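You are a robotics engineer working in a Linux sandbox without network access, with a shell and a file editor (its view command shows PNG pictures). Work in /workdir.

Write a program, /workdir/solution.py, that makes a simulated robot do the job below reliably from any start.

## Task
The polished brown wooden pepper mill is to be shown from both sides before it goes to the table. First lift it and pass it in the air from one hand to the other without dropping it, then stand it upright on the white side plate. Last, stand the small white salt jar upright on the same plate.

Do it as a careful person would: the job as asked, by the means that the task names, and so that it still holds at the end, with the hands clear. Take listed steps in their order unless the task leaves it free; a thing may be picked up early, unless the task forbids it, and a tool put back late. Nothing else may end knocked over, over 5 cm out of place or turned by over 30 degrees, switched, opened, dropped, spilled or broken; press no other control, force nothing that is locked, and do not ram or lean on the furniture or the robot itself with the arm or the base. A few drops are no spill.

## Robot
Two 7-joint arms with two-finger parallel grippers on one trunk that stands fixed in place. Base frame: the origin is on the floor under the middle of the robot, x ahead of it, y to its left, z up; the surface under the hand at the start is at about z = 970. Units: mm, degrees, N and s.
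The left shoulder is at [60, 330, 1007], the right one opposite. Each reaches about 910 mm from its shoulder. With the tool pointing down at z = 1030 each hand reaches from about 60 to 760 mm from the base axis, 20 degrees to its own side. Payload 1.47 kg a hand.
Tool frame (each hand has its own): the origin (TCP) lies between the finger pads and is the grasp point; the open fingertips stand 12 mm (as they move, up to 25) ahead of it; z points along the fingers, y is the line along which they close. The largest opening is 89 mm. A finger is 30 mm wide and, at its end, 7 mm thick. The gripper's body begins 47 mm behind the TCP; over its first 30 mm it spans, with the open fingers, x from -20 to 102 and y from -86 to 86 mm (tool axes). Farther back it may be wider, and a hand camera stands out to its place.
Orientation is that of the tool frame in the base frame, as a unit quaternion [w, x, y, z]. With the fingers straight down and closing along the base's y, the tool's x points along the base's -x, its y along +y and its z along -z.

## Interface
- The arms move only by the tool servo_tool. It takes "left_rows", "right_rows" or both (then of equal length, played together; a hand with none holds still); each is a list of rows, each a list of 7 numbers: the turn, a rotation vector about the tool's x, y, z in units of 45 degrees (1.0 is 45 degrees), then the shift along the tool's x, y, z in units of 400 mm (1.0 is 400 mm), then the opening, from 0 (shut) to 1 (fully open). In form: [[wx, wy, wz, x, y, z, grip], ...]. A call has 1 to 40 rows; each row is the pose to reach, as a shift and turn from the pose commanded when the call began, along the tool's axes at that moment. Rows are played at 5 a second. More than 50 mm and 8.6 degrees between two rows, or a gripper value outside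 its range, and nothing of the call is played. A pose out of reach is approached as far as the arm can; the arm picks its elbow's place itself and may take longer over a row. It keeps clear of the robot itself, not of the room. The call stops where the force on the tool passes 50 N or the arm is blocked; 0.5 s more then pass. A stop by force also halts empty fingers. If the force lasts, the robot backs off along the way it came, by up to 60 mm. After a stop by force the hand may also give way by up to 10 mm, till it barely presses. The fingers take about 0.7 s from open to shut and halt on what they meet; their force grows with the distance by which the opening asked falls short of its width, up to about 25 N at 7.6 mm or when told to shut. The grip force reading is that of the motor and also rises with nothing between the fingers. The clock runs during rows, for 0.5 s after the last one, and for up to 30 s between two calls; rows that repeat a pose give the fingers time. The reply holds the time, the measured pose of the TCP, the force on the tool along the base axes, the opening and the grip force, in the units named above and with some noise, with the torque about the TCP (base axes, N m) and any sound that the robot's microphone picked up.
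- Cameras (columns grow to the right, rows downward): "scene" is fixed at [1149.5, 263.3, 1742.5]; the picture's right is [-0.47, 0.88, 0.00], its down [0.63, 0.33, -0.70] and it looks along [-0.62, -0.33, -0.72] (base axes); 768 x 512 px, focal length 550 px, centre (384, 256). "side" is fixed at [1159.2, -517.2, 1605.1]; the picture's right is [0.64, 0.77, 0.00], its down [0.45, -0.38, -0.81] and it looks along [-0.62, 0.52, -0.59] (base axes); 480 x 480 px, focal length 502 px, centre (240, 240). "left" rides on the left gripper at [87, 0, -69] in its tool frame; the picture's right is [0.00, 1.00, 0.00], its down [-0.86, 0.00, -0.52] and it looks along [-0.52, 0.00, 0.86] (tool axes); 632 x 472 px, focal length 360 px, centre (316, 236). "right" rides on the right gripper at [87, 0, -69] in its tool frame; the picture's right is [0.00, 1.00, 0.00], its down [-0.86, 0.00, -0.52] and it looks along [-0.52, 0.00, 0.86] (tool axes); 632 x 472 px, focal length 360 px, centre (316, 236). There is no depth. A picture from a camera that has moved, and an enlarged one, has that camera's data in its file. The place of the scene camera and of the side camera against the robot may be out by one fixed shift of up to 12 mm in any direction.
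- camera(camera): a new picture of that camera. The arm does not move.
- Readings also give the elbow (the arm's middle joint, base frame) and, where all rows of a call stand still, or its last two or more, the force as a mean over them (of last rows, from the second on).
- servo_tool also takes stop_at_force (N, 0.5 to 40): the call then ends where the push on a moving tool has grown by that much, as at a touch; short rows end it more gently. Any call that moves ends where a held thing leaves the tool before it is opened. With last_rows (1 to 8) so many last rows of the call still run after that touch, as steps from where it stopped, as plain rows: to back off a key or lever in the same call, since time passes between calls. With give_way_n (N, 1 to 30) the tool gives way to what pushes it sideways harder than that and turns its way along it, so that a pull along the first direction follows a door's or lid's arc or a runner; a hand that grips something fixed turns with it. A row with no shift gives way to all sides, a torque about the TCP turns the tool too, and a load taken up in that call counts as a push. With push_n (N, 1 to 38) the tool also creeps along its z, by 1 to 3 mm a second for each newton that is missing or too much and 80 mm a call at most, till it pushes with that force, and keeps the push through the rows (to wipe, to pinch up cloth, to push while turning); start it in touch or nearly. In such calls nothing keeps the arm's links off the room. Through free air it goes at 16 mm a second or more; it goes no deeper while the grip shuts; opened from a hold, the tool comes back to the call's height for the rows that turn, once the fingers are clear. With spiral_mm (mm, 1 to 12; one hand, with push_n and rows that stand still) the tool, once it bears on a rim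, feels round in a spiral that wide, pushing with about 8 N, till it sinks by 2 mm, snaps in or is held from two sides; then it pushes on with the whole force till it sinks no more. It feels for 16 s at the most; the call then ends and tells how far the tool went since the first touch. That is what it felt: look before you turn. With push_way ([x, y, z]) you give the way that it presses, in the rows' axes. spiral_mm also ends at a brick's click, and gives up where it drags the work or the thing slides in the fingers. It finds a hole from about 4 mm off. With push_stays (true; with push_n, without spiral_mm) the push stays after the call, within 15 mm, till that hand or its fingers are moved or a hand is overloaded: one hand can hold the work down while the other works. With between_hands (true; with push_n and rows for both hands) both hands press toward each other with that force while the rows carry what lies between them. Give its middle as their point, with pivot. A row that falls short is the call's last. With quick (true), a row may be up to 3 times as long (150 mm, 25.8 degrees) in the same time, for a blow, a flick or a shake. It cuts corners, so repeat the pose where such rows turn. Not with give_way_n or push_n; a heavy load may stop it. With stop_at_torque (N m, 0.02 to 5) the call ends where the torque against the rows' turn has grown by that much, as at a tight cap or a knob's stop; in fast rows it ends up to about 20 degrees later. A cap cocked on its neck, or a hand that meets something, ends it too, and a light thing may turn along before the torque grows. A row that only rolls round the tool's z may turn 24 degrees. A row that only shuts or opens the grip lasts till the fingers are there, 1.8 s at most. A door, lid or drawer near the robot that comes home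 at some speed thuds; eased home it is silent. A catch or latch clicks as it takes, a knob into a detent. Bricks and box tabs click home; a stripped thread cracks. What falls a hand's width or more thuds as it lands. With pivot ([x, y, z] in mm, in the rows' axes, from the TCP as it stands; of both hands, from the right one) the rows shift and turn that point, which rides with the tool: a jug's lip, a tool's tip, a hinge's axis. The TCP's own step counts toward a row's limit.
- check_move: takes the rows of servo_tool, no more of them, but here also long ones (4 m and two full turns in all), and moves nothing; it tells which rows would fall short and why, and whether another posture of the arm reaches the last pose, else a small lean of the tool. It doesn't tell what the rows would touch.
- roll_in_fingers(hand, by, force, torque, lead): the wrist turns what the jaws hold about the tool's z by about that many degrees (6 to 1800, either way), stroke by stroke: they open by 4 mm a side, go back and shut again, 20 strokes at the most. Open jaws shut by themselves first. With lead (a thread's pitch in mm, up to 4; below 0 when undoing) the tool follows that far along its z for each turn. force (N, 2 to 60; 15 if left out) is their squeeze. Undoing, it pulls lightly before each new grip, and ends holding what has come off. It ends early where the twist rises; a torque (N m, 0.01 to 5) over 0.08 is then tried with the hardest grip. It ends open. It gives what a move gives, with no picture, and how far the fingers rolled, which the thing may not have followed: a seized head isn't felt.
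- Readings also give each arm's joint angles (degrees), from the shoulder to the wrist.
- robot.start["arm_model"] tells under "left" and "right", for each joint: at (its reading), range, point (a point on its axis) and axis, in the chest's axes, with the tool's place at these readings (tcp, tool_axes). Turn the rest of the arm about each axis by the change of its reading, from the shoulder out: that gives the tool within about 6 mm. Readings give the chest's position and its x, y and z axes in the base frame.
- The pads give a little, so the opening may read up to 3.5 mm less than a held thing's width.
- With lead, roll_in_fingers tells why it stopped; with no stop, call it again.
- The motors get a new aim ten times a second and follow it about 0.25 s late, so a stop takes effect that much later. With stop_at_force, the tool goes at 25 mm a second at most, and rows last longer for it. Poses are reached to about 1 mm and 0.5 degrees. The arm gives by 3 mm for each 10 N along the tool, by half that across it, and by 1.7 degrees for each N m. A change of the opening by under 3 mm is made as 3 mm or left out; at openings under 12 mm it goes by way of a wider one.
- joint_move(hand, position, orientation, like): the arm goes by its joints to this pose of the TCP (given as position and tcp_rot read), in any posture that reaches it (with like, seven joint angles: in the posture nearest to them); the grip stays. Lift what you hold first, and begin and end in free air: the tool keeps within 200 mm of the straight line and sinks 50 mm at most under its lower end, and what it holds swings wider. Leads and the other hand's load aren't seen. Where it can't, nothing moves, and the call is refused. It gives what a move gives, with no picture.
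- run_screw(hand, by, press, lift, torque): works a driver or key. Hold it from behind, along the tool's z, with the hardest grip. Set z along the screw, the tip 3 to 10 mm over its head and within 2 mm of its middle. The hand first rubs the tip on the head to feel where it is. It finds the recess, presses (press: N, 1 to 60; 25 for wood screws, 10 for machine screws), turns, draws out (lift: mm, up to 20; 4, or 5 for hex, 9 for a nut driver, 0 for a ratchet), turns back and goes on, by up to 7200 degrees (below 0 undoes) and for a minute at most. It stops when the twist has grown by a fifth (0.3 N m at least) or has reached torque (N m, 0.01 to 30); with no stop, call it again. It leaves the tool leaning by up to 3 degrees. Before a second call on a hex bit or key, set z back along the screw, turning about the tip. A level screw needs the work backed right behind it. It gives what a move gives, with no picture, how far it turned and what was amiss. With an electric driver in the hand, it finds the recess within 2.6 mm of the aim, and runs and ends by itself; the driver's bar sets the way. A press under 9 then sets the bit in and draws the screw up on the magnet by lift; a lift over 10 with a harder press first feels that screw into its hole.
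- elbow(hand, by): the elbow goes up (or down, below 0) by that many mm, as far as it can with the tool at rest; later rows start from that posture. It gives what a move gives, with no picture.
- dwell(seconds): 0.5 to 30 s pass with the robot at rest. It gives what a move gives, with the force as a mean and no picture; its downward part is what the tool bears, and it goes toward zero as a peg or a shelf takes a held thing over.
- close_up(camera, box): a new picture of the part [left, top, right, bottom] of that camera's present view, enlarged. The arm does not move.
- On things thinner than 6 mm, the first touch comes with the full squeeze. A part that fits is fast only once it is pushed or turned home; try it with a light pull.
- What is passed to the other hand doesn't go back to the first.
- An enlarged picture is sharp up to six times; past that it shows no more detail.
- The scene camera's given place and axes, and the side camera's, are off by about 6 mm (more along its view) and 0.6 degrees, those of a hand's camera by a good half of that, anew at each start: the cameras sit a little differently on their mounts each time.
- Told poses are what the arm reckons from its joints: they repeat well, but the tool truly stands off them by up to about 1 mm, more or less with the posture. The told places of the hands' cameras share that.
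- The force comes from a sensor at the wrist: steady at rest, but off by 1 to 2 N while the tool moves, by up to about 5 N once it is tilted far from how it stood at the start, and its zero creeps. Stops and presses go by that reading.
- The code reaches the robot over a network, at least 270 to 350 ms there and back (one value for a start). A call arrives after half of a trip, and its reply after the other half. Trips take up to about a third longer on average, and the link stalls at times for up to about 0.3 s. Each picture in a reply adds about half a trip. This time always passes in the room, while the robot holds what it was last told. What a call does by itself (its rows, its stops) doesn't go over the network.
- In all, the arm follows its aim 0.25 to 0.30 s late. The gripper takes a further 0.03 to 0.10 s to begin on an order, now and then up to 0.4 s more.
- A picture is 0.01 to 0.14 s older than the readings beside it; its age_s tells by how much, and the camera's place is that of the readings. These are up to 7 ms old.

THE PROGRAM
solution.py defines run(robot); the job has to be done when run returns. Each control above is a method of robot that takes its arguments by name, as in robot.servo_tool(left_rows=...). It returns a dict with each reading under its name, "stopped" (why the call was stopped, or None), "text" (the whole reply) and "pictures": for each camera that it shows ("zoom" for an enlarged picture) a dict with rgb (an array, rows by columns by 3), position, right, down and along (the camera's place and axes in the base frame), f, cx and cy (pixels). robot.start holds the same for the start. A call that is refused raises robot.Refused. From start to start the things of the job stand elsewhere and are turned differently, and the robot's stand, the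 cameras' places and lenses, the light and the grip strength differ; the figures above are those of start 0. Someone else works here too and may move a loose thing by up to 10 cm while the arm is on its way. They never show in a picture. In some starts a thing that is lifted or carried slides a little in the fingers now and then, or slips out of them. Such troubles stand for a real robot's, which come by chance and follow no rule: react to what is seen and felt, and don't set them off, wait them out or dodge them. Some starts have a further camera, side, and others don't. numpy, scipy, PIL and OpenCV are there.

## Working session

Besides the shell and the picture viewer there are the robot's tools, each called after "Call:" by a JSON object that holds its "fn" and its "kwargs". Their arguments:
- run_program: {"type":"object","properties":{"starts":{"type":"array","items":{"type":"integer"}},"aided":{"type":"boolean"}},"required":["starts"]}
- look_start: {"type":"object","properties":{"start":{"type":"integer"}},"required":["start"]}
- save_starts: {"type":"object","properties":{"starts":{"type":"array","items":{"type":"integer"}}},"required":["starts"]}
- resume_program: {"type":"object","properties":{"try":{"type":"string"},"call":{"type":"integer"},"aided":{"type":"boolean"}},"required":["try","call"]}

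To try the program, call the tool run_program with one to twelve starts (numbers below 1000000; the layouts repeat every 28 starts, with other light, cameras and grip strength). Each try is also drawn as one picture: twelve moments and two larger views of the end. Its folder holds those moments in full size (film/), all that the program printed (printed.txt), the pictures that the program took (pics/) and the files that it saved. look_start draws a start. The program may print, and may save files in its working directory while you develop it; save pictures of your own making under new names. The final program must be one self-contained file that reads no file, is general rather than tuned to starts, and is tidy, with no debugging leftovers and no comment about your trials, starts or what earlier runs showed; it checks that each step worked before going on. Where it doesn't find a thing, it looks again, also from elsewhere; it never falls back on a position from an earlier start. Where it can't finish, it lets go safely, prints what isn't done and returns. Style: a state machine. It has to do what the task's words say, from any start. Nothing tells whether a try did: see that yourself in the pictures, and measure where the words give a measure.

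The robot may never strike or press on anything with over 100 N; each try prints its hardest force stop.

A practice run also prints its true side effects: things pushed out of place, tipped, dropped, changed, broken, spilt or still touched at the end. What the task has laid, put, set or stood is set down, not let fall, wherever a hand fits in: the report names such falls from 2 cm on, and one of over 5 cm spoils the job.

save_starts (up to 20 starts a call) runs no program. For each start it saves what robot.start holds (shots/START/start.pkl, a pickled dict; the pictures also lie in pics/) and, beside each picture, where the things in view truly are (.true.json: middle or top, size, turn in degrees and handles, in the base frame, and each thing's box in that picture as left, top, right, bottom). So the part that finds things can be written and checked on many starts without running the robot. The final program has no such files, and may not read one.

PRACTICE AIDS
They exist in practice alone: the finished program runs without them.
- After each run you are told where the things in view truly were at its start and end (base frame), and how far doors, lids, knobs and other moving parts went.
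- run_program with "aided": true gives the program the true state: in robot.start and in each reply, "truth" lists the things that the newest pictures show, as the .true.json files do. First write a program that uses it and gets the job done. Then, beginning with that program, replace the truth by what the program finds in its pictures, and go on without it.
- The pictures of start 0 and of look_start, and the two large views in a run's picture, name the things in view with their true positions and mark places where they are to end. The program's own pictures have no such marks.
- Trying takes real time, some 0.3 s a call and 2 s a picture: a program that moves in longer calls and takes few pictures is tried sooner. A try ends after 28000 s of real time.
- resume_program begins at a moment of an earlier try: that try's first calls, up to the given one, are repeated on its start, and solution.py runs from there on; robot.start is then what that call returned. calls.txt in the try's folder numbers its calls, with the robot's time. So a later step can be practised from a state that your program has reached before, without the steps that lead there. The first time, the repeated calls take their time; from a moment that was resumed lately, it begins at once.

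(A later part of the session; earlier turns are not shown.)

```bash
cd /workdir; mkdir -p dev view; cat > dev/summ.py <<'E'
import pickle, json, glob, numpy as np, os,sys
for i in sorted(int(os.path.basename(d)) for d in glob.glob('shots/*')):
    s=pickle.load(open(f'shots/{i}/start.pkl','rb'))
    T={}
    for f in glob.glob(f'shots/{i}/pics/*.true.json'):
        for t in json.load(open(f))['things']: T[t['name']]=t
    print(i,list(s['pictures']), 'L',s['left_position'],'R',s['right_position'],'chest',s['chest position'],s['chest axes'][0], 'cam',s['pictures']['scene']['position'], s['pictures']['scene']['f'])
    for n,t in sorted(T.items()): print('     ',n,t['centre'],t['size'],t['yaw'],t['tilt'],t['foot_top_z'])
E
python3 dev/summ.py
```

```text
0 ['scene', 'right', 'left', 'side'] L [286.5, 143.1, 1314.7] R [292.3, -130.9, 1303.2] chest [-0.2, -0.0, 1007.1] [1.0, 0.0004, 0.0] cam [1149.5  263.3 1742.5] 550.5
      pepper mill [440.0, 9.0, 1060.0] [56.0, 56.0, 180.0] -51.0 0 [970.0, 1150.0]
      salt jar [703.0, 170.0, 1013.0] [48.0, 48.0, 86.0] 52.0 0 [970.0, 1056.0]
      side plate [838.0, -118.0, 980.0] [200.0, 197.0, 20.0] 134.0 0 [970.0, 990.0]
1 ['scene', 'right', 'left', 'side'] L [301.1, 112.2, 1283.5] R [300.3, -112.6, 1261.2] chest [-0.3, 0.1, 1007.1] [1.0, 0.0, 0.0] cam [ 639.3  524.9 1723.1] 691.7
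      lid [554.0, -323.0, 1064.0] [39.0, 39.0, 18.0] -45.0 0 [1055.0, 1073.0]
      pepper mill [255.0, -74.0, 1060.0] [56.0, 56.0, 180.0] 133.0 0 [970.0, 1150.0]
      salt jar [368.0, -115.0, 1013.0] [48.0, 48.0, 86.0] -124.0 0 [970.0, 1056.0]
      side plate [534.0, 80.0, 980.0] [200.0, 197.0, 20.0] 126.0 0 [970.0, 990.0]
      spice jar [554.0, -323.0, 1020.0] [43.0, 43.0, 100.0] -45.0 0 [970.0, 1070.0]
2 ['scene', 'right', 'left', 'side'] L [311.6, 75.3, 1266.2] R [329.3, -626.5, 1226.2] chest [0.1, 0.1, 1007.1] [1.0, 0.0, 0.0] cam [ 545.6  537.8 1782.5] 703.4
      lid [437.0, -27.0, 1051.0] [42.0, 42.0, 16.0] 7.0 0 [1043.0, 1059.0]
      pepper mill [506.0, -314.0, 1060.0] [56.0, 56.0, 180.0] -108.0 0 [970.0, 1150.0]
      salt jar [437.0, -27.0, 1013.0] [48.0, 48.0, 86.0] 7.0 0 [970.0, 1056.0]
      side plate [645.0, 78.0, 980.0] [200.0, 197.0, 20.0] 139.0 0 [970.0, 990.0]
3 ['scene', 'right', 'left', 'side'] L [324.9, 219.2, 1247.6] R [311.7, -74.2, 1281.0] chest [0.0, -0.1, 1007.0] [1.0, 0.0, 0.0] cam [ 762.7 -692.2 1659.7] 680.0
      lid [658.0, -148.0, 1064.0] [39.0, 39.0, 18.0] -45.0 0 [1055.0, 1073.0]
      pepper mill [377.0, 170.0, 1060.0] [56.0, 56.0, 180.0] 67.0 0 [970.0, 1150.0]
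      salt jar [404.0, 4.0, 1013.0] [48.0, 48.0, 86.0] -148.0 0 [970.0, 1056.0]
      side plate [803.0, 40.0, 980.0] [200.0, 197.0, 20.0] 4.0 0 [970.0, 990.0]
      spice jar [658.0, -148.0, 1020.0] [43.0, 43.0, 100.0] -45.0 0 [970.0, 1070.0]
4 ['scene', 'right', 'left', 'side'] L [301.6, 249.6, 1246.2] R [387.3, -60.5, 1191.0] chest [0.0, -0.2, 1007.0] [1.0, 0.0004, 0.0] cam [1058.8   18.9 1716.7] 494.4
      lid [473.0, 272.0, 1051.0] [42.0, 42.0, 16.0] -164.0 0 [1043.0, 1059.0]
      pepper mill [283.0, 68.0, 1060.0] [56.0, 56.0, 180.0] 170.0 0 [970.0, 1150.0]
      salt jar [473.0, 272.0, 1013.0] [48.0, 48.0, 86.0] -164.0 0 [970.0, 1056.0]
      side plate [632.0, 67.0, 980.0] [200.0, 197.0, 20.0] 59.0 0 [970.0, 990.0]
      spice jar [506.0, -110.0, 1020.0] [43.0, 43.0, 100.0] -45.0 0 [970.0, 1070.0]
5 ['scene', 'right', 'left', 'side'] L [342.9, 188.9, 1269.2] R [313.4, -65.3, 1270.0] chest [-0.1, 0.1, 1006.8] [1.0, 0.0004, 0.0] cam [ 698.2 -655.6 1581.6] 683.4
      lid [556.0, -89.0, 1064.0] [39.0, 39.0, 18.0] -45.0 0 [1055.0, 1073.0]
      pepper mill [341.0, -89.0, 1060.0] [56.0, 56.0, 180.0] 47.0 0 [970.0, 1150.0]
      salt jar [379.0, 14.0, 1013.0] [48.0, 48.0, 86.0] 127.0 0 [970.0, 1056.0]
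      side plate [620.0, 205.0, 980.0] [200.0, 197.0, 20.0] 101.0 0 [970.0, 990.0]
      spice jar [556.0, -89.0, 1020.0] [43.0, 43.0, 100.0] -45.0 0 [970.0, 1070.0]
6 ['scene', 'right', 'left', 'side'] L [277.9, 159.5, 1287.9] R [383.2, -78.3, 1219.7] chest [-0.1, -0.1, 1007.1] [1.0, 0.0004, 0.0] cam [ 753.7  775.2 1659.8] 691.2
      lid [474.0, 241.0, 1051.0] [42.0, 42.0, 16.0] 60.0 0 [1043.0, 1059.0]
      pepper mill [455.0, -146.0, 1060.0] [56.0, 56.0, 180.0] -122.0 0 [970.0, 1150.0]
      salt jar [474.0, 241.0, 1013.0] [48.0, 48.0, 86.0] 60.0 0 [970.0, 1056.0]
      side plate [728.0, 210.0, 980.0] [200.0, 197.0, 20.0] -45.0 0 [970.0, 990.0]
      spice jar [559.0, -92.0, 1020.0] [43.0, 43.0, 100.0] -45.0 0 [970.0, 1070.0]
7 ['scene', 'right', 'left', 'side'] L [372.6, 121.0, 1211.6] R [324.5, -219.1, 1284.7] chest [0.0, 0.1, 1006.8] [1.0, 0.0, 0.0] cam [ 718.4 -694.8 1883.5] 666.4
      lid [670.0, -274.0, 1064.0] [39.0, 39.0, 18.0] -45.0 0 [1055.0, 1073.0]
      pepper mill [433.0, -243.0, 1060.0] [56.0, 56.0, 180.0] 119.0 0 [970.0, 1150.0]
      salt jar [581.0, 175.0, 1013.0] [48.0, 48.0, 86.0] -41.0 0 [970.0, 1056.0]
      side plate [845.0, -98.0, 980.0] [200.0, 197.0, 20.0] 81.0 0 [970.0, 990.0]
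      spice jar [670.0, -274.0, 1020.0] [43.0, 43.0, 100.0] -45.0 0 [970.0, 1070.0]
8 ['scene', 'right', 'left', 'side'] L [308.9, 84.6, 1255.2] R [332.1, -207.5, 1279.4] chest [0.1, 0.1, 1007.0] [1.0, 0.0, 0.0] cam [ 945.9 -924.  1935.7] 703.4
      lid [641.0, -245.0, 1064.0] [39.0, 39.0, 18.0] -45.0 0 [1055.0, 1073.0]
      pepper mill [429.0, 58.0, 1060.0] [56.0, 56.0, 180.0] 15.0 0 [970.0, 1150.0]
      salt jar [356.0, -184.0, 1013.0] [48.0, 48.0, 86.0] 116.0 0 [970.0, 1056.0]
      side plate [750.0, -28.0, 980.0] [200.0, 197.0, 20.0] 150.0 0 [970.0, 990.0]
      spice jar [641.0, -245.0, 1020.0] [43.0, 43.0, 100.0] -45.0 0 [970.0, 1070.0]
9 ['scene', 'right', 'left', 'side'] L [457.9, 65.1, 1191.1] R [316.9, -228.9, 1232.4] chest [0.1, 0.1, 1006.9] [1.0, 0.0004, 0.0] cam [ 746.1 -503.9 1768.9] 703.4
      lid [567.0, -239.0, 1064.0] [39.0, 39.0, 18.0] -45.0 0 [1055.0, 1073.0]
      pepper mill [458.0, -218.0, 1060.0] [56.0, 56.0, 180.0] -17.0 0 [970.0, 1150.0]
      salt jar [314.0, -89.0, 1013.0] [48.0, 48.0, 86.0] -146.0 0 [970.0, 1056.0]
      side plate [617.0, -22.0, 980.0] [200.0, 197.0, 20.0] -69.0 0 [970.0, 990.0]
      spice jar [567.0, -239.0, 1020.0] [43.0, 43.0, 100.0] -45.0 0 [970.0, 1070.0]
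10 ['scene', 'right', 'left', 'side'] L [292.5, 131.2, 1298.4] R [297.9, -117.8, 1270.1] chest [0.1, 0.2, 1007.1] [1.0, 0.0004, 0.0] cam [1140.4  232.8 1602.8] 574.1
      lid [650.0, -254.0, 1064.0] [39.0, 39.0, 18.0] -45.0 0 [1055.0, 1073.0]
      pepper mill [436.0, 81.0, 1060.0] [56.0, 56.0, 180.0] 164.0 0 [970.0, 1150.0]
      salt jar [506.0, -238.0, 1013.0] [48.0, 48.0, 86.0] -1.0 0 [970.0, 1056.0]
      side plate [653.0, 45.0, 980.0] [200.0, 197.0, 20.0] 23.0 0 [970.0, 990.0]
11 ['scene', 'right', 'left', 'side'] L [274.3, 165.5, 1309.1] R [317.9, -39.3, 1222.6] chest [0.1, -0.0, 1007.0] [1.0, 0.0, 0.0] cam [1074.9 -290.9 1659.5] 632.1
      lid [667.0, -139.0, 1064.0] [39.0, 39.0, 18.0] -45.0 0 [1055.0, 1073.0]
      pepper mill [257.0, -8.0, 1060.0] [56.0, 56.0, 180.0] -16.0 0 [970.0, 1150.0]
      salt jar [398.0, 112.0, 1013.0] [48.0, 48.0, 86.0] -160.0 0 [970.0, 1056.0]
      side plate [691.0, 148.0, 980.0] [200.0, 197.0, 20.0] -48.0 0 [970.0, 990.0]
      spice jar [667.0, -139.0, 1020.0] [43.0, 43.0, 100.0] -45.0 0 [970.0, 1070.0]
12 ['scene', 'right', 'left', 'side'] L [323.7, 220.4, 1286.6] R [481.0, -628.5, 1190.9] chest [0.0, -0.1, 1007.0] [1.0, -0.0002, 0.0] cam [ 936.8  903.8 2012.8] 703.4
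      pepper mill [527.0, -149.0, 1060.0] [56.0, 56.0, 180.0] -143.0 0 [970.0, 1150.0]
      salt jar [649.0, -130.0, 1013.0] [48.0, 48.0, 86.0] 23.0 0 [970.0, 1056.0]
      side plate [635.0, 304.0, 980.0] [200.0, 197.0, 20.0] 56.0 0 [970.0, 990.0]
13 ['scene', 'right', 'left', 'side'] L [282.6, 151.3, 1284.1] R [369.0, -129.9, 1245.2] chest [-0.1, -0.1, 1006.9] [1.0, 0.0004, 0.0] cam [1114.9  178.  1621.9] 527.4
      lid [535.0, -271.0, 1064.0] [39.0, 39.0, 18.0] -45.0 0 [1055.0, 1073.0]
      pepper mill [371.0, -61.0, 1060.0] [56.0, 56.0, 180.0] 35.0 0 [970.0, 1150.0]
      salt jar [339.0, 72.0, 1013.0] [48.0, 48.0, 86.0] -49.0 0 [970.0, 1056.0]
      side plate [618.0, 113.0, 980.0] [200.0, 197.0, 20.0] 117.0 0 [970.0, 990.0]
      spice jar [535.0, -271.0, 1020.0] [43.0, 43.0, 100.0] -45.0 0 [970.0, 1070.0]
14 ['scene', 'right', 'left', 'side'] L [290.3, 134.7, 1290.7] R [315.0, -61.1, 1265.8] chest [0.1, 0.1, 1007.1] [1.0, 0.0, 0.0] cam [ 976.1 -428.9 1722.6] 643.4
      lid [523.0, 281.0, 1051.0] [42.0, 42.0, 16.0] 61.0 0 [1043.0, 1059.0]
      pepper mill [299.0, -63.0, 1060.0] [56.0, 56.0, 180.0] 171.0 0 [970.0, 1150.0]
      salt jar [523.0, 281.0, 1013.0] [48.0, 48.0, 86.0] 61.0 0 [970.0, 1056.0]
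      side plate [714.0, 40.0, 980.0] [200.0, 197.0, 20.0] 42.0 0 [970.0, 990.0]
      spice jar [504.0, -108.0, 1020.0] [43.0, 43.0, 100.0] -45.0 0 [970.0, 1070.0]
15 ['scene', 'right', 'left', 'side'] L [336.3, 200.6, 1225.1] R [378.5, -100.8, 1191.2] chest [0.0, 0.0, 1007.1] [1.0, 0.0, 0.0] cam [ 806.1  394.1 1710.8] 528.8
      lid [510.0, 336.0, 1051.0] [42.0, 42.0, 16.0] -6.0 0 [1043.0, 1059.0]
      pepper mill [385.0, -167.0, 1060.0] [56.0, 56.0, 180.0] -33.0 0 [970.0, 1150.0]
      salt jar [510.0, 336.0, 1013.0] [48.0, 48.0, 86.0] -6.0 0 [970.0, 1056.0]
      side plate [512.0, 89.0, 980.0] [200.0, 197.0, 20.0] -42.0 0 [970.0, 990.0]
      spice jar [560.0, -93.0, 1020.0] [43.0, 43.0, 100.0] -45.0 0 [970.0, 1070.0]
16 ['scene', 'right', 'left', 'side'] L [292.4, 260.8, 1236.0] R [382.7, -84.9, 1190.4] chest [0.1, -0.0, 1007.0] [1.0, 0.0, 0.0] cam [ 909.2  -18.4 1782.4] 534.3
      lid [702.0, -104.0, 1064.0] [39.0, 39.0, 18.0] -45.0 0 [1055.0, 1073.0]
      pepper mill [489.0, 214.0, 1060.0] [56.0, 56.0, 180.0] 132.0 0 [970.0, 1150.0]
      salt jar [315.0, 72.0, 1013.0] [48.0, 48.0, 86.0] -55.0 0 [970.0, 1056.0]
      side plate [595.0, 101.0, 980.0] [200.0, 197.0, 20.0] -137.0 0 [970.0, 990.0]
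      spice jar [702.0, -104.0, 1020.0] [43.0, 43.0, 100.0] -45.0 0 [970.0, 1070.0]
17 ['scene', 'right', 'left', 'side'] L [351.7, 171.5, 1229.8] R [308.7, -85.3, 1289.4] chest [-0.1, 0.0, 1007.0] [1.0, 0.0004, 0.0] cam [ 595.2 -680.9 1788.4] 668.3
      lid [591.0, -195.0, 1064.0] [39.0, 39.0, 18.0] -45.0 0 [1055.0, 1073.0]
      pepper mill [490.0, 127.0, 1060.0] [56.0, 56.0, 180.0] 46.0 0 [970.0, 1150.0]
      salt jar [361.0, -184.0, 1013.0] [48.0, 48.0, 86.0] -8.0 0 [970.0, 1056.0]
      side plate [771.0, 66.0, 980.0] [200.0, 197.0, 20.0] 34.0 0 [970.0, 990.0]
      spice jar [591.0, -195.0, 1020.0] [43.0, 43.0, 100.0] -45.0 0 [970.0, 1070.0]
18 ['scene', 'right', 'left', 'side'] L [369.8, 128.1, 1242.8] R [351.5, -172.7, 1216.4] chest [-0.0, 0.1, 1007.0] [1.0, 0.0, 0.0] cam [ 817.1 -447.4 1863. ] 511.1
      lid [595.0, -170.0, 1064.0] [39.0, 39.0, 18.0] -90.0 0 [1055.0, 1073.0]
      pepper mill [545.0, 69.0, 1060.0] [56.0, 56.0, 180.0] 90.0 0 [970.0, 1150.0]
      salt jar [540.0, 242.0, 1013.0] [48.0, 48.0, 86.0] -145.0 0 [970.0, 1056.0]
      side plate [785.0, -154.0, 980.0] [200.0, 197.0, 20.0] -96.0 0 [970.0, 990.0]
      spice jar [595.0, -170.0, 1020.0] [43.0, 43.0, 100.0] -90.0 0 [970.0, 1070.0]
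19 ['scene', 'right', 'left', 'side'] L [351.7, 172.2, 1221.3] R [300.4, -112.0, 1263.7] chest [-0.1, -0.1, 1007.1] [1.0, 0.0004, 0.0] cam [1213.7 -725.3 1845.7] 703.4
      lid [504.0, -107.0, 1064.0] [39.0, 39.0, 18.0] -45.0 0 [1055.0, 1073.0]
      pepper mill [383.0, -155.0, 1060.0] [56.0, 56.0, 180.0] -135.0 0 [970.0, 1150.0]
      salt jar [470.0, -40.0, 1013.0] [48.0, 48.0, 86.0] 60.0 0 [970.0, 1056.0]
      side plate [726.0, 116.0, 980.0] [200.0, 197.0, 20.0] 26.0 0 [970.0, 990.0]
      spice jar [504.0, -107.0, 1020.0] [43.0, 43.0, 100.0] -45.0 0 [970.0, 1070.0]
20 ['scene', 'right', 'left', 'side'] L [347.8, 180.5, 1247.3] R [309.5, -82.3, 1247.9] chest [0.1, 0.2, 1007.0] [1.0, 0.0004, 0.0] cam [ 761.6 -516.2 1720.5] 703.4
      lid [615.0, -219.0, 1064.0] [39.0, 39.0, 18.0] -45.0 0 [1055.0, 1073.0]
      pepper mill [463.0, 114.0, 1060.0] [56.0, 56.0, 180.0] 147.0 0 [970.0, 1150.0]
      salt jar [622.0, 160.0, 1013.0] [48.0, 48.0, 86.0] 38.0 0 [970.0, 1056.0]
      side plate [723.0, -7.0, 980.0] [200.0, 197.0, 20.0] -137.0 0 [970.0, 990.0]
      spice jar [615.0, -219.0, 1020.0] [43.0, 43.0, 100.0] -45.0 0 [970.0, 1070.0]
21 ['scene', 'right', 'left', 'side'] L [363.0, 146.6, 1243.0] R [370.0, -128.8, 1232.8] chest [0.1, 0.0, 1007.2] [1.0, 0.0004, 0.0] cam [ 756.1 -608.8 1655. ] 703.4
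      lid [570.0, -103.0, 1064.0] [39.0, 39.0, 18.0] -45.0 0 [1055.0, 1073.0]
      pepper mill [611.0, 92.0, 1060.0] [56.0, 56.0, 180.0] -50.0 0 [970.0, 1150.0]
      salt jar [377.0, 178.0, 1013.0] [48.0, 48.0, 86.0] 97.0 0 [970.0, 1056.0]
      side plate [742.0, -38.0, 980.0] [200.0, 197.0, 20.0] 133.0 0 [970.0, 990.0]
      spice jar [570.0, -103.0, 1020.0] [43.0, 43.0, 100.0] -45.0 0 [970.0, 1070.0]
22 ['scene', 'right', 'left', 'side'] L [356.1, 163.1, 1261.7] R [305.7, -96.3, 1249.3] chest [-0.1, -0.1, 1006.9] [1.0, 0.0004, 0.0] cam [1205.8 -393.3 1630.6] 557.6
      lid [672.0, -134.0, 1064.0] [39.0, 39.0, 18.0] -45.0 0 [1055.0, 1073.0]
      pepper mill [548.0, 186.0, 1060.0] [56.0, 56.0, 180.0] 137.0 0 [970.0, 1150.0]
      salt jar [556.0, -6.0, 1013.0] [48.0, 48.0, 86.0] 139.0 0 [970.0, 1056.0]
      side plate [831.0, -46.0, 980.0] [200.0, 197.0, 20.0] -54.0 0 [970.0, 990.0]
      spice jar [672.0, -134.0, 1020.0] [43.0, 43.0, 100.0] -45.0 0 [970.0, 1070.0]
23 ['scene', 'right', 'left', 'side'] L [378.0, 101.8, 1191.1] R [353.5, -168.1, 1233.5] chest [0.0, -0.0, 1006.9] [1.0, 0.0, 0.0] cam [1159.7  246.3 1591.5] 537.5
      lid [561.0, -95.0, 1064.0] [39.0, 39.0, 18.0] -45.0 0 [1055.0, 1073.0]
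      pepper mill [359.0, -125.0, 1060.0] [56.0, 56.0, 180.0] 132.0 0 [970.0, 1150.0]
      salt jar [464.0, -83.0, 1013.0] [48.0, 48.0, 86.0] 95.0 0 [970.0, 1056.0]
      side plate [701.0, -1.0, 980.0] [200.0, 197.0, 20.0] -120.0 0 [970.0, 990.0]
      spice jar [561.0, -95.0, 1020.0] [43.0, 43.0, 100.0] -45.0 0 [970.0, 1070.0]
24 ['scene', 'right', 'left', 'side'] L [310.1, 239.7, 1244.6] R [306.4, -93.5, 1264.3] chest [0.0, -0.1, 1007.2] [1.0, 0.0, 0.0] cam [1143.8 -436.  1984.3] 703.4
      lid [525.0, 200.0, 1051.0] [42.0, 42.0, 16.0] -52.0 0 [1043.0, 1059.0]
      pepper mill [511.0, 5.0, 1060.0] [56.0, 56.0, 180.0] -104.0 0 [970.0, 1150.0]
      salt jar [525.0, 200.0, 1013.0] [48.0, 48.0, 86.0] -52.0 0 [970.0, 1056.0]
      side plate [710.0, 146.0, 980.0] [200.0, 197.0, 20.0] 130.0 0 [970.0, 990.0]
25 ['scene', 'right', 'left', 'side'] L [354.3, 168.5, 1250.8] R [375.5, -110.1, 1190.2] chest [0.0, -0.0, 1007.1] [1.0, 0.0, 0.0] cam [ 962.6  192.7 1768.1] 491.8
      lid [523.0, -127.0, 1064.0] [39.0, 39.0, 18.0] -45.0 0 [1055.0, 1073.0]
      pepper mill [372.0, -123.0, 1060.0] [56.0, 56.0, 180.0] 84.0 0 [970.0, 1150.0]
      salt jar [337.0, -34.0, 1013.0] [48.0, 48.0, 86.0] -102.0 0 [970.0, 1056.0]
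      side plate [602.0, 132.0, 980.0] [200.0, 197.0, 20.0] -59.0 0 [970.0, 990.0]
      spice jar [523.0, -127.0, 1020.0] [43.0, 43.0, 100.0] -45.0 0 [970.0, 1070.0]
26 ['scene', 'right', 'left', 'side'] L [351.2, 172.8, 1231.6] R [301.8, -109.6, 1287.8] chest [-0.1, -0.1, 1006.7] [1.0, -0.0002, 0.0] cam [ 116.2  806.3 1934.9] 703.4
      lid [583.0, -97.0, 1051.0] [42.0, 42.0, 16.0] 128.0 0 [1043.0, 1059.0]
      pepper mill [586.0, 2.0, 1060.0] [56.0, 56.0, 180.0] 126.0 0 [970.0, 1150.0]
      salt jar [583.0, -97.0, 1013.0] [48.0, 48.0, 86.0] 128.0 0 [970.0, 1056.0]
      side plate [467.0, 191.0, 980.0] [200.0, 197.0, 20.0] -29.0 0 [970.0, 990.0]
27 ['scene', 'right', 'left', 'side'] L [326.4, 216.7, 1230.5] R [377.0, -106.3, 1211.5] chest [0.1, -0.0, 1007.1] [1.0, 0.0, 0.0] cam [1048.1  569.2 1582.2] 587.8
      lid [501.0, 237.0, 1051.0] [42.0, 42.0, 16.0] 8.0 0 [1043.0, 1059.0]
      pepper mill [325.0, -64.0, 1060.0] [56.0, 56.0, 180.0] -127.0 0 [970.0, 1150.0]
      salt jar [501.0, 237.0, 1013.0] [48.0, 48.0, 86.0] 8.0 0 [970.0, 1056.0]
      side plate [709.0, 125.0, 980.0] [200.0, 197.0, 20.0] 153.0 0 [970.0, 990.0]
      spice jar [526.0, -130.0, 1020.0] [43.0, 43.0, 100.0] -45.0 0 [970.0, 1070.0]
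28 ['scene', 'right', 'left', 'side'] L [348.1, 178.9, 1253.1] R [360.6, -151.9, 1191.2] chest [0.1, 0.0, 1007.1] [1.0, 0.0004, 0.0] cam [ 855.3 -695.6 1647.7] 703.4
      lid [750.0, -283.0, 1064.0] [39.0, 39.0, 18.0] -45.0 0 [1055.0, 1073.0]
      pepper mill [440.0, 9.0, 1060.0] [56.0, 56.0, 180.0] -51.0 0 [970.0, 1150.0]
      salt jar [703.0, 170.0, 1013.0] [48.0, 48.0, 86.0] 52.0 0 [970.0, 1056.0]
      side plate [838.0, -118.0, 980.0] [200.0, 197.0, 20.0] 134.0 0 [970.0, 990.0]
      spice jar [750.0, -283.0, 1020.0] [43.0, 43.0, 100.0] -45.0 0 [970.0, 1070.0]
29 ['scene', 'right', 'left', 'side'] L [303.9, 102.9, 1262.4] R [280.9, -153.6, 1316.4] chest [-0.0, 0.2, 1006.9] [1.0, 0.0, 0.0] cam [1236.5  503.3 1736.9] 703.4
      lid [554.0, -323.0, 1064.0] [39.0, 39.0, 18.0] -45.0 0 [1055.0, 1073.0]
      pepper mill [255.0, -74.0, 1060.0] [56.0, 56.0, 180.0] 133.0 0 [970.0, 1150.0]
      salt jar [368.0, -115.0, 1013.0] [48.0, 48.0, 86.0] -124.0 0 [970.0, 1056.0]
      side plate [534.0, 80.0, 980.0] [200.0, 197.0, 20.0] 126.0 0 [970.0, 990.0]
      spice jar [554.0, -323.0, 1020.0] [43.0, 43.0, 100.0] -45.0 0 [970.0, 1070.0]
30 ['scene', 'right', 'left', 'side'] L [301.8, 107.2, 1275.3] R [277.5, -160.8, 1306.3] chest [0.1, -0.0, 1007.0] [1.0, 0.0, 0.0] cam [ 865.   689.  1963.6] 703.4
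      lid [437.0, -27.0, 1051.0] [42.0, 42.0, 16.0] 7.0 0 [1043.0, 1059.0]
      pepper mill [506.0, -314.0, 1060.0] [56.0, 56.0, 180.0] -108.0 0 [970.0, 1150.0]
      salt jar [437.0, -27.0, 1013.0] [48.0, 48.0, 86.0] 7.0 0 [970.0, 1056.0]
      side plate [645.0, 78.0, 980.0] [200.0, 197.0, 20.0] 139.0 0 [970.0, 990.0]
31 ['scene', 'right', 'left', 'side'] L [289.4, 137.8, 1286.6] R [313.7, -65.7, 1264.8] chest [0.0, -0.1, 1007.0] [1.0, 0.0004, 0.0] cam [ 708.7 -565.7 1825.8] 691.2
      lid [658.0, -148.0, 1064.0] [39.0, 39.0, 18.0] -45.0 0 [1055.0, 1073.0]
      pepper mill [377.0, 171.0, 1060.0] [56.0, 56.0, 180.0] 67.0 0 [970.0, 1150.0]
      salt jar [404.0, 4.0, 1013.0] [48.0, 48.0, 86.0] -148.0 0 [970.0, 1056.0]
      side plate [803.0, 41.0, 980.0] [200.0, 197.0, 20.0] 4.0 0 [970.0, 990.0]
      spice jar [658.0, -148.0, 1020.0] [43.0, 43.0, 100.0] -45.0 0 [970.0, 1070.0]
32 ['scene', 'right', 'left', 'side'] L [302.1, 248.1, 1225.0] R [319.3, -25.3, 1221.5] chest [0.1, -0.0, 1006.9] [1.0, 0.0004, 0.0] cam [ 929.6 -444.9 1633.9] 703.4
      lid [506.0, -110.0, 1064.0] [39.0, 39.0, 18.0] -45.0 0 [1055.0, 1073.0]
      pepper mill [283.0, 68.0, 1060.0] [56.0, 56.0, 180.0] 170.0 0 [970.0, 1150.0]
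      salt jar [473.0, 272.0, 1013.0] [48.0, 48.0, 86.0] -164.0 0 [970.0, 1056.0]
      side plate [632.0, 67.0, 980.0] [200.0, 197.0, 20.0] 59.0 0 [970.0, 990.0]
      spice jar [506.0, -110.0, 1020.0] [43.0, 43.0, 100.0] -45.0 0 [970.0, 1070.0]
33 ['scene', 'right', 'left', 'side'] L [342.2, 191.9, 1251.3] R [303.1, -103.1, 1301.2] chest [0.0, 0.1, 1007.1] [1.0, 0.0, 0.0] cam [ 811.9  579.  1742.1] 560.3
      lid [556.0, -89.0, 1064.0] [39.0, 39.0, 18.0] -45.0 0 [1055.0, 1073.0]
      pepper mill [341.0, -89.0, 1060.0] [56.0, 56.0, 180.0] 47.0 0 [970.0, 1150.0]
      salt jar [379.0, 14.0, 1013.0] [48.0, 48.0, 86.0] 127.0 0 [970.0, 1056.0]
      side plate [620.0, 204.0, 980.0] [200.0, 197.0, 20.0] 101.0 0 [970.0, 990.0]
      spice jar [556.0, -89.0, 1020.0] [43.0, 43.0, 100.0] -45.0 0 [970.0, 1070.0]
34 ['scene', 'right', 'left', 'side'] L [316.7, 230.0, 1252.1] R [388.1, -52.5, 1191.1] chest [-0.1, -0.1, 1006.9] [1.0, 0.0, 0.0] cam [ 867.6  614.9 1757.6] 557.9
      lid [474.0, 240.0, 1051.0] [42.0, 42.0, 16.0] 60.0 0 [1043.0, 1059.0]
      pepper mill [455.0, -146.0, 1060.0] [56.0, 56.0, 180.0] -122.0 0 [970.0, 1150.0]
      salt jar [474.0, 240.0, 1013.0] [48.0, 48.0, 86.0] 60.0 0 [970.0, 1056.0]
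      side plate [728.0, 210.0, 980.0] [200.0, 197.0, 20.0] -45.0 0 [970.0, 990.0]
      spice jar [559.0, -92.0, 1020.0] [43.0, 43.0, 100.0] -45.0 0 [970.0, 1070.0]
35 ['scene', 'right', 'left', 'side'] L [301.8, 106.2, 1296.6] R [353.3, -167.8, 1250.1] chest [-0.1, -0.1, 1007.1] [1.0, 0.0004, 0.0] cam [ 944.6 -782.8 1689.2] 678.8
      lid [670.0, -274.0, 1064.0] [39.0, 39.0, 18.0] -45.0 0 [1055.0, 1073.0]
      pepper mill [433.0, -243.0, 1060.0] [56.0, 56.0, 180.0] 119.0 0 [970.0, 1150.0]
      salt jar [580.0, 175.0, 1013.0] [48.0, 48.0, 86.0] -41.0 0 [970.0, 1056.0]
      side plate [845.0, -98.0, 980.0] [200.0, 197.0, 20.0] 81.0 0 [970.0, 990.0]
      spice jar [670.0, -274.0, 1020.0] [43.0, 43.0, 100.0] -45.0 0 [970.0, 1070.0]
36 ['scene', 'right', 'left', 'side'] L [296.2, 121.7, 1292.5] R [341.3, -190.9, 1222.8] chest [-0.1, 0.0, 1007.2] [1.0, 0.0004, 0.0] cam [ 768.9 -637.8 1788.7] 703.4
      lid [641.0, -245.0, 1064.0] [39.0, 39.0, 18.0] -45.0 0 [1055.0, 1073.0]
      pepper mill [428.0, 58.0, 1060.0] [56.0, 56.0, 180.0] 15.0 0 [970.0, 1150.0]
      salt jar [356.0, -184.0, 1013.0] [48.0, 48.0, 86.0] 116.0 0 [970.0, 1056.0]
      side plate [750.0, -27.0, 980.0] [200.0, 197.0, 20.0] 150.0 0 [970.0, 990.0]
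      spice jar [641.0, -245.0, 1020.0] [43.0, 43.0, 100.0] -45.0 0 [970.0, 1070.0]
37 ['scene', 'right', 'left', 'side'] L [386.7, 61.2, 1191.0] R [265.9, -178.3, 1304.6] chest [-0.0, 0.0, 1007.0] [1.0, 0.0, 0.0] cam [1291.3 -498.8 1827.6] 703.4
      lid [567.0, -239.0, 1064.0] [39.0, 39.0, 18.0] -45.0 0 [1055.0, 1073.0]
      pepper mill [457.0, -218.0, 1060.0] [56.0, 56.0, 180.0] -18.0 0 [970.0, 1150.0]
      salt jar [314.0, -89.0, 1013.0] [48.0, 48.0, 86.0] -146.0 0 [970.0, 1056.0]
      side plate [617.0, -23.0, 980.0] [200.0, 197.0, 20.0] -69.0 0 [970.0, 990.0]
      spice jar [567.0, -239.0, 1020.0] [43.0, 43.0, 100.0] -45.0 0 [970.0, 1070.0]
38 ['scene', 'right', 'left', 'side'] L [295.3, 125.0, 1311.9] R [302.3, -105.8, 1281.9] chest [-0.1, 0.1, 1007.0] [1.0, 0.0, 0.0] cam [ 766.  -586.1 1683.1] 698.2
      lid [650.0, -254.0, 1064.0] [39.0, 39.0, 18.0] -45.0 0 [1055.0, 1073.0]
      pepper mill [436.0, 81.0, 1060.0] [56.0, 56.0, 180.0] 164.0 0 [970.0, 1150.0]
      salt jar [506.0, -238.0, 1013.0] [48.0, 48.0, 86.0] -1.0 0 [970.0, 1056.0]
      side plate [653.0, 45.0, 980.0] [200.0, 197.0, 20.0] 23.0 0 [970.0, 990.0]
39 ['scene', 'right', 'left', 'side'] L [265.5, 180.3, 1311.4] R [386.7, -60.9, 1213.3] chest [-0.0, -0.1, 1006.9] [1.0, 0.0004, 0.0] cam [ 922.1  518.1 1721. ] 532.9
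      lid [667.0, -139.0, 1064.0] [39.0, 39.0, 18.0] -45.0 0 [1055.0, 1073.0]
      pepper mill [257.0, -8.0, 1060.0] [56.0, 56.0, 180.0] -16.0 0 [970.0, 1150.0]
      salt jar [398.0, 113.0, 1013.0] [48.0, 48.0, 86.0] -160.0 0 [970.0, 1056.0]
      side plate [691.0, 148.0, 980.0] [200.0, 197.0, 20.0] -48.0 0 [970.0, 990.0]
      spice jar [667.0, -139.0, 1020.0] [43.0, 43.0, 100.0] -45.0 0 [970.0, 1070.0]
```

```bash
cd /workdir; cat > dev/mont.py <<'E'
import cv2, numpy as np, sys
def mont(files,out,cols,w=None,labels=None):
    ims=[]
    for k,f in enumerate(files):
        im=cv2.imread(f) if isinstance(f,str) else f.copy()
        if w: im=cv2.resize(im,(w,int(im.shape[0]*w/im.shape[1])),interpolation=cv2.INTER_AREA)
        if labels: cv2.putText(im,str(labels[k]),(5,18),0,0.6,(0,255,255),2)
        ims.append(im)
    H=max(i.shape[0] for i in ims);W=max(i.shape[1] for i in ims)
    rows=(len(ims)+cols-1)//cols
    M=np.zeros((rows*H,cols*W,3),np.uint8)
    for k,i in enumerate(ims): M[k//cols*H:k//cols*H+i.shape[0],k%cols*W:k%cols*W+i.shape[1]]=i
    cv2.imwrite(out,M)
if __name__=='__main__':
    mont([f'shots/{i}/pics/000_scene.png' for i in range(0,16)],'view/a.png',4,480,range(0,16))
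    mont([f'shots/{i}/pics/000_scene.png' for i in range(16,32)],'view/b.png',4,480,range(16,32))
E
python3 dev/mont.py
```

```text
(no output)
```

View /workdir/view/a.png

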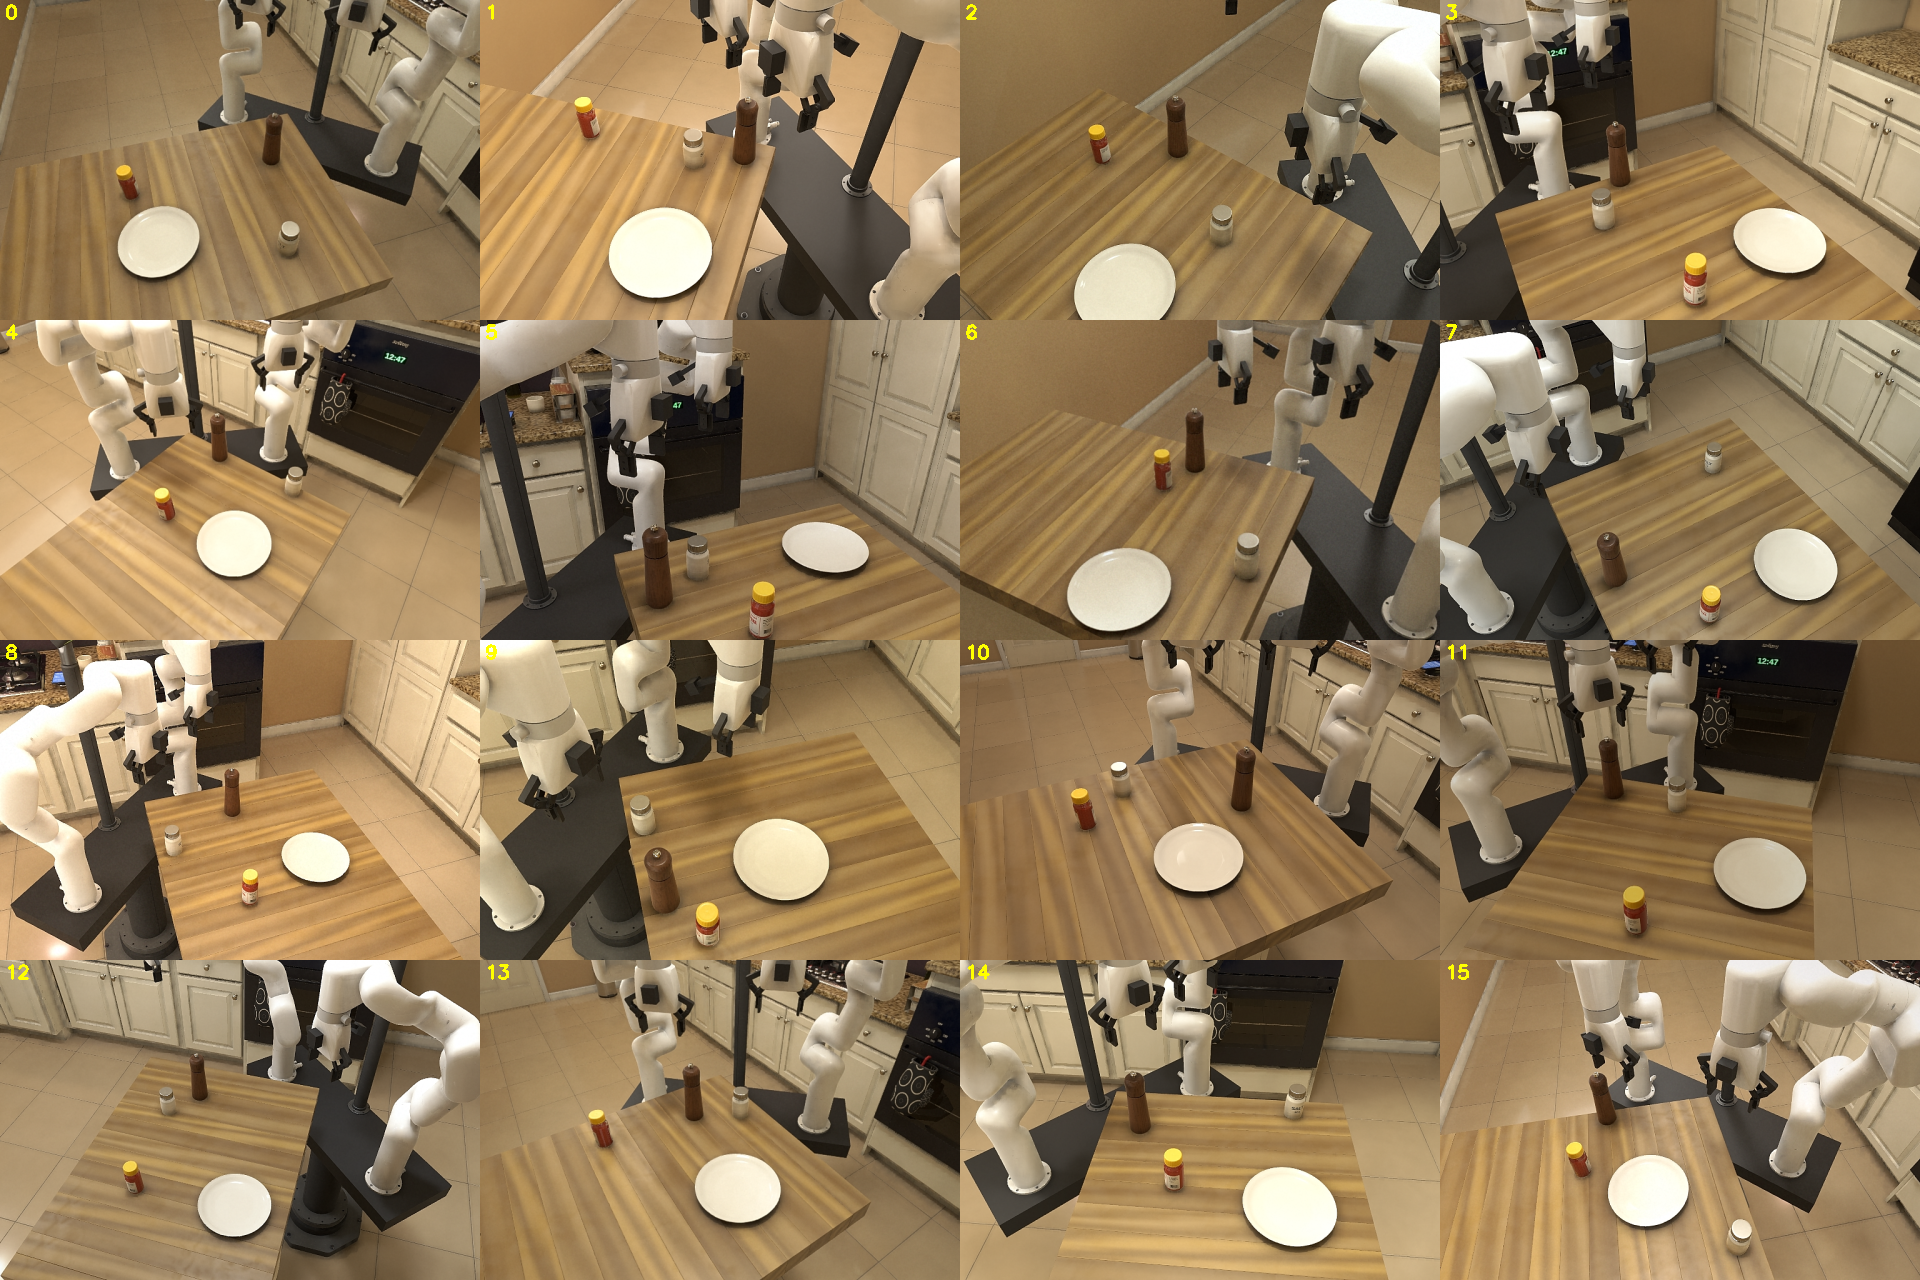

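View /workdir/view/b.png

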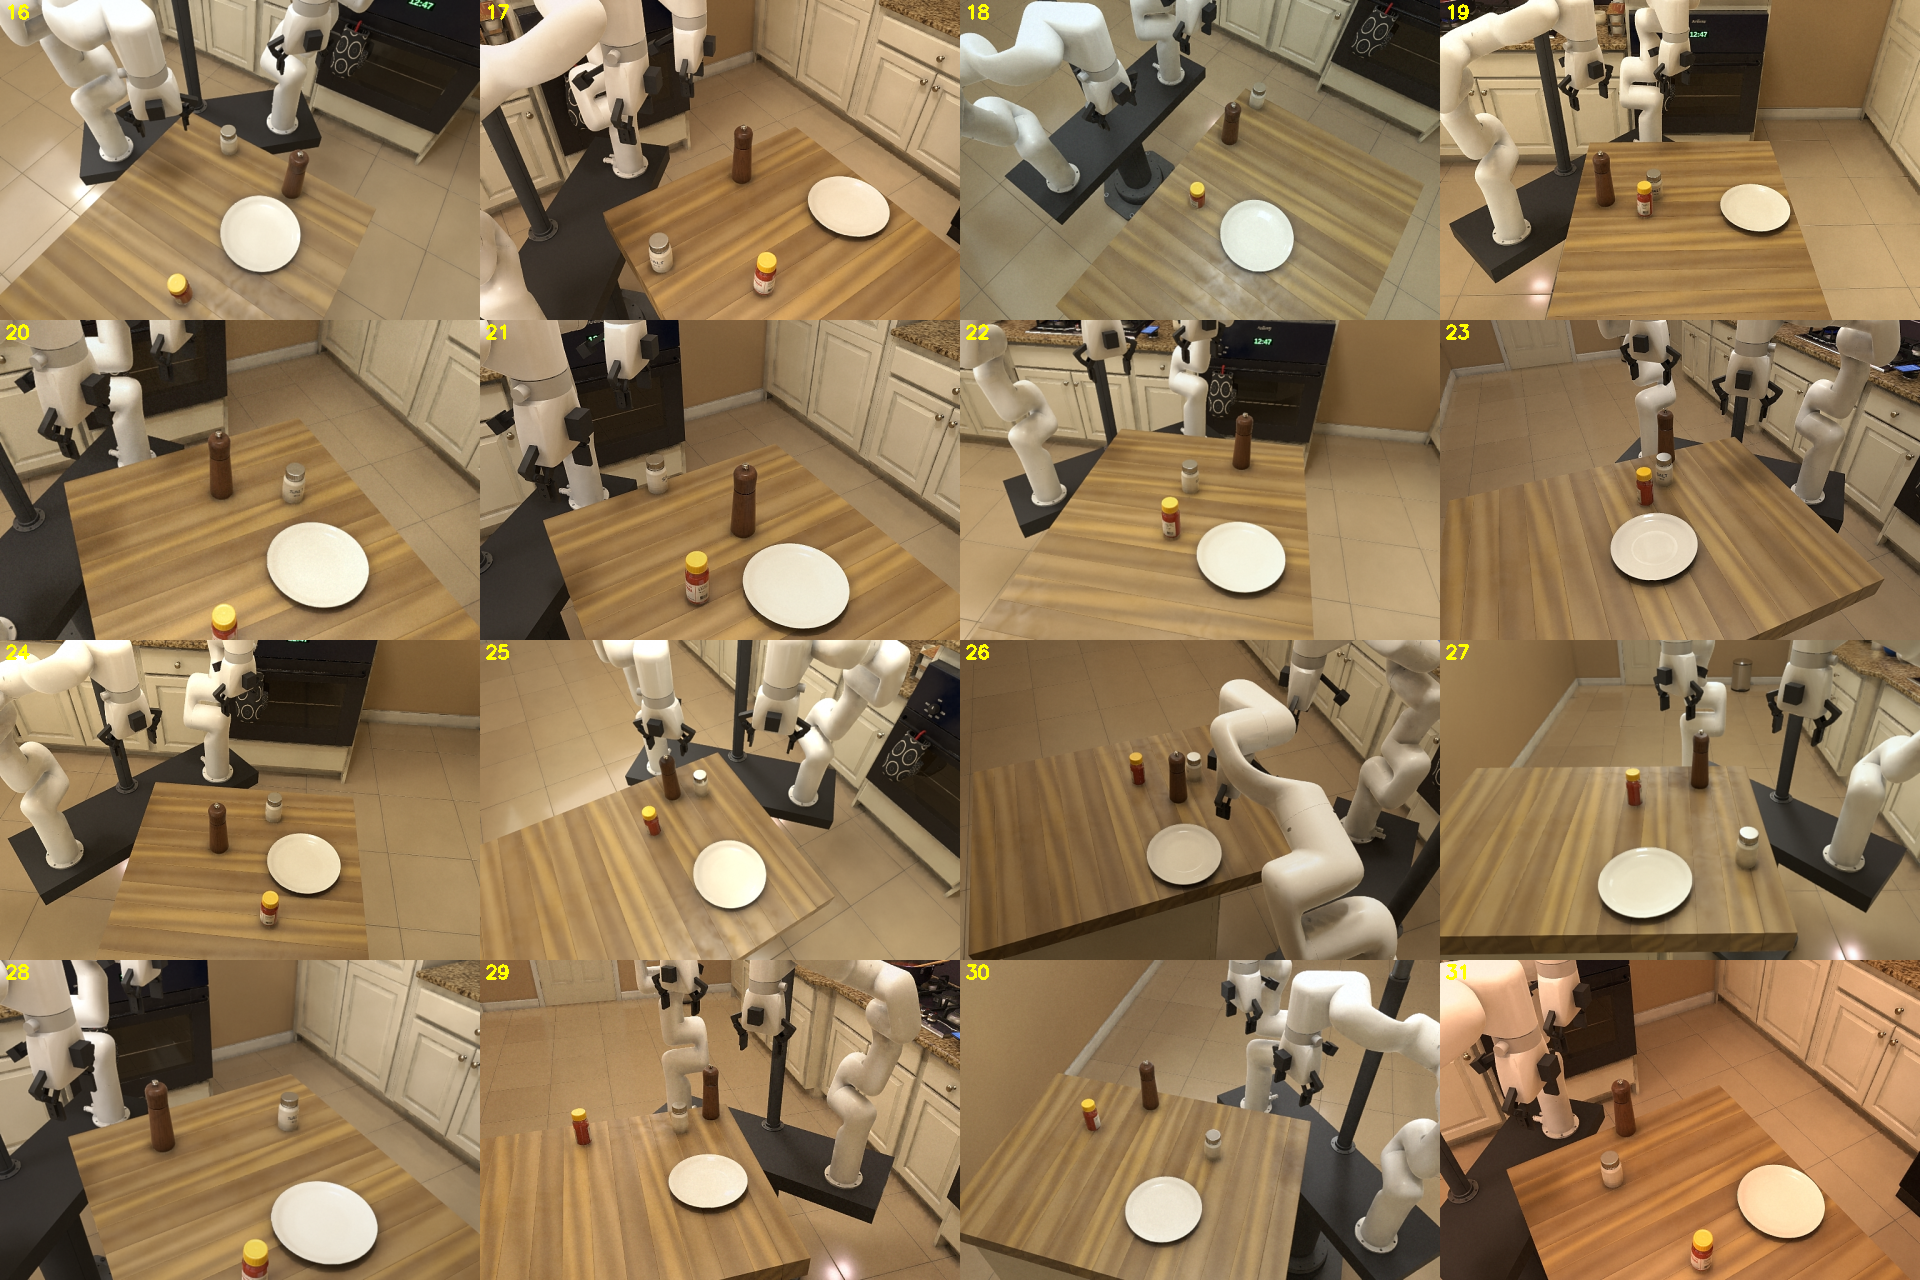

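```bash
cd /workdir; cat > dev/crop.py <<'E'
import cv2, json, numpy as np, sys
sys.path.insert(0,'dev')
from mont import mont
ims=[]
for i,c,n in [(5,'scene','pepper mill'),(21,'scene','pepper mill'),(20,'scene','pepper mill'),(28,'scene','pepper mill'),(5,'scene','salt jar'),(20,'scene','salt jar'),(17,'scene','salt jar'),(21,'scene','side plate')]:
    im=cv2.imread(f'shots/{i}/pics/000_{c}.png')
    t=[t for t in json.load(open(f'shots/{i}/pics/000_{c}.true.json'))['things'] if t['name']==n][0]
    l,tp,r,b=t['box']; cx,cy=(l+r)//2,(tp+b)//2; h=int(max(r-l,b-tp)*0.65)+10
    cr=cv2.getRectSubPix(im,(2*h,2*h),(cx,cy))
    ims.append(cv2.resize(cr,(450,450),interpolation=cv2.INTER_CUBIC))
mont(ims,'view/a.png',4)
mont([f'shots/{i}/pics/000_{c}.png' for i in (1,3,9,11,16,23) for c in ('left','right')],'view/b.png',4,480)
E
python3 dev/crop.py
```

```text
(no output)
```

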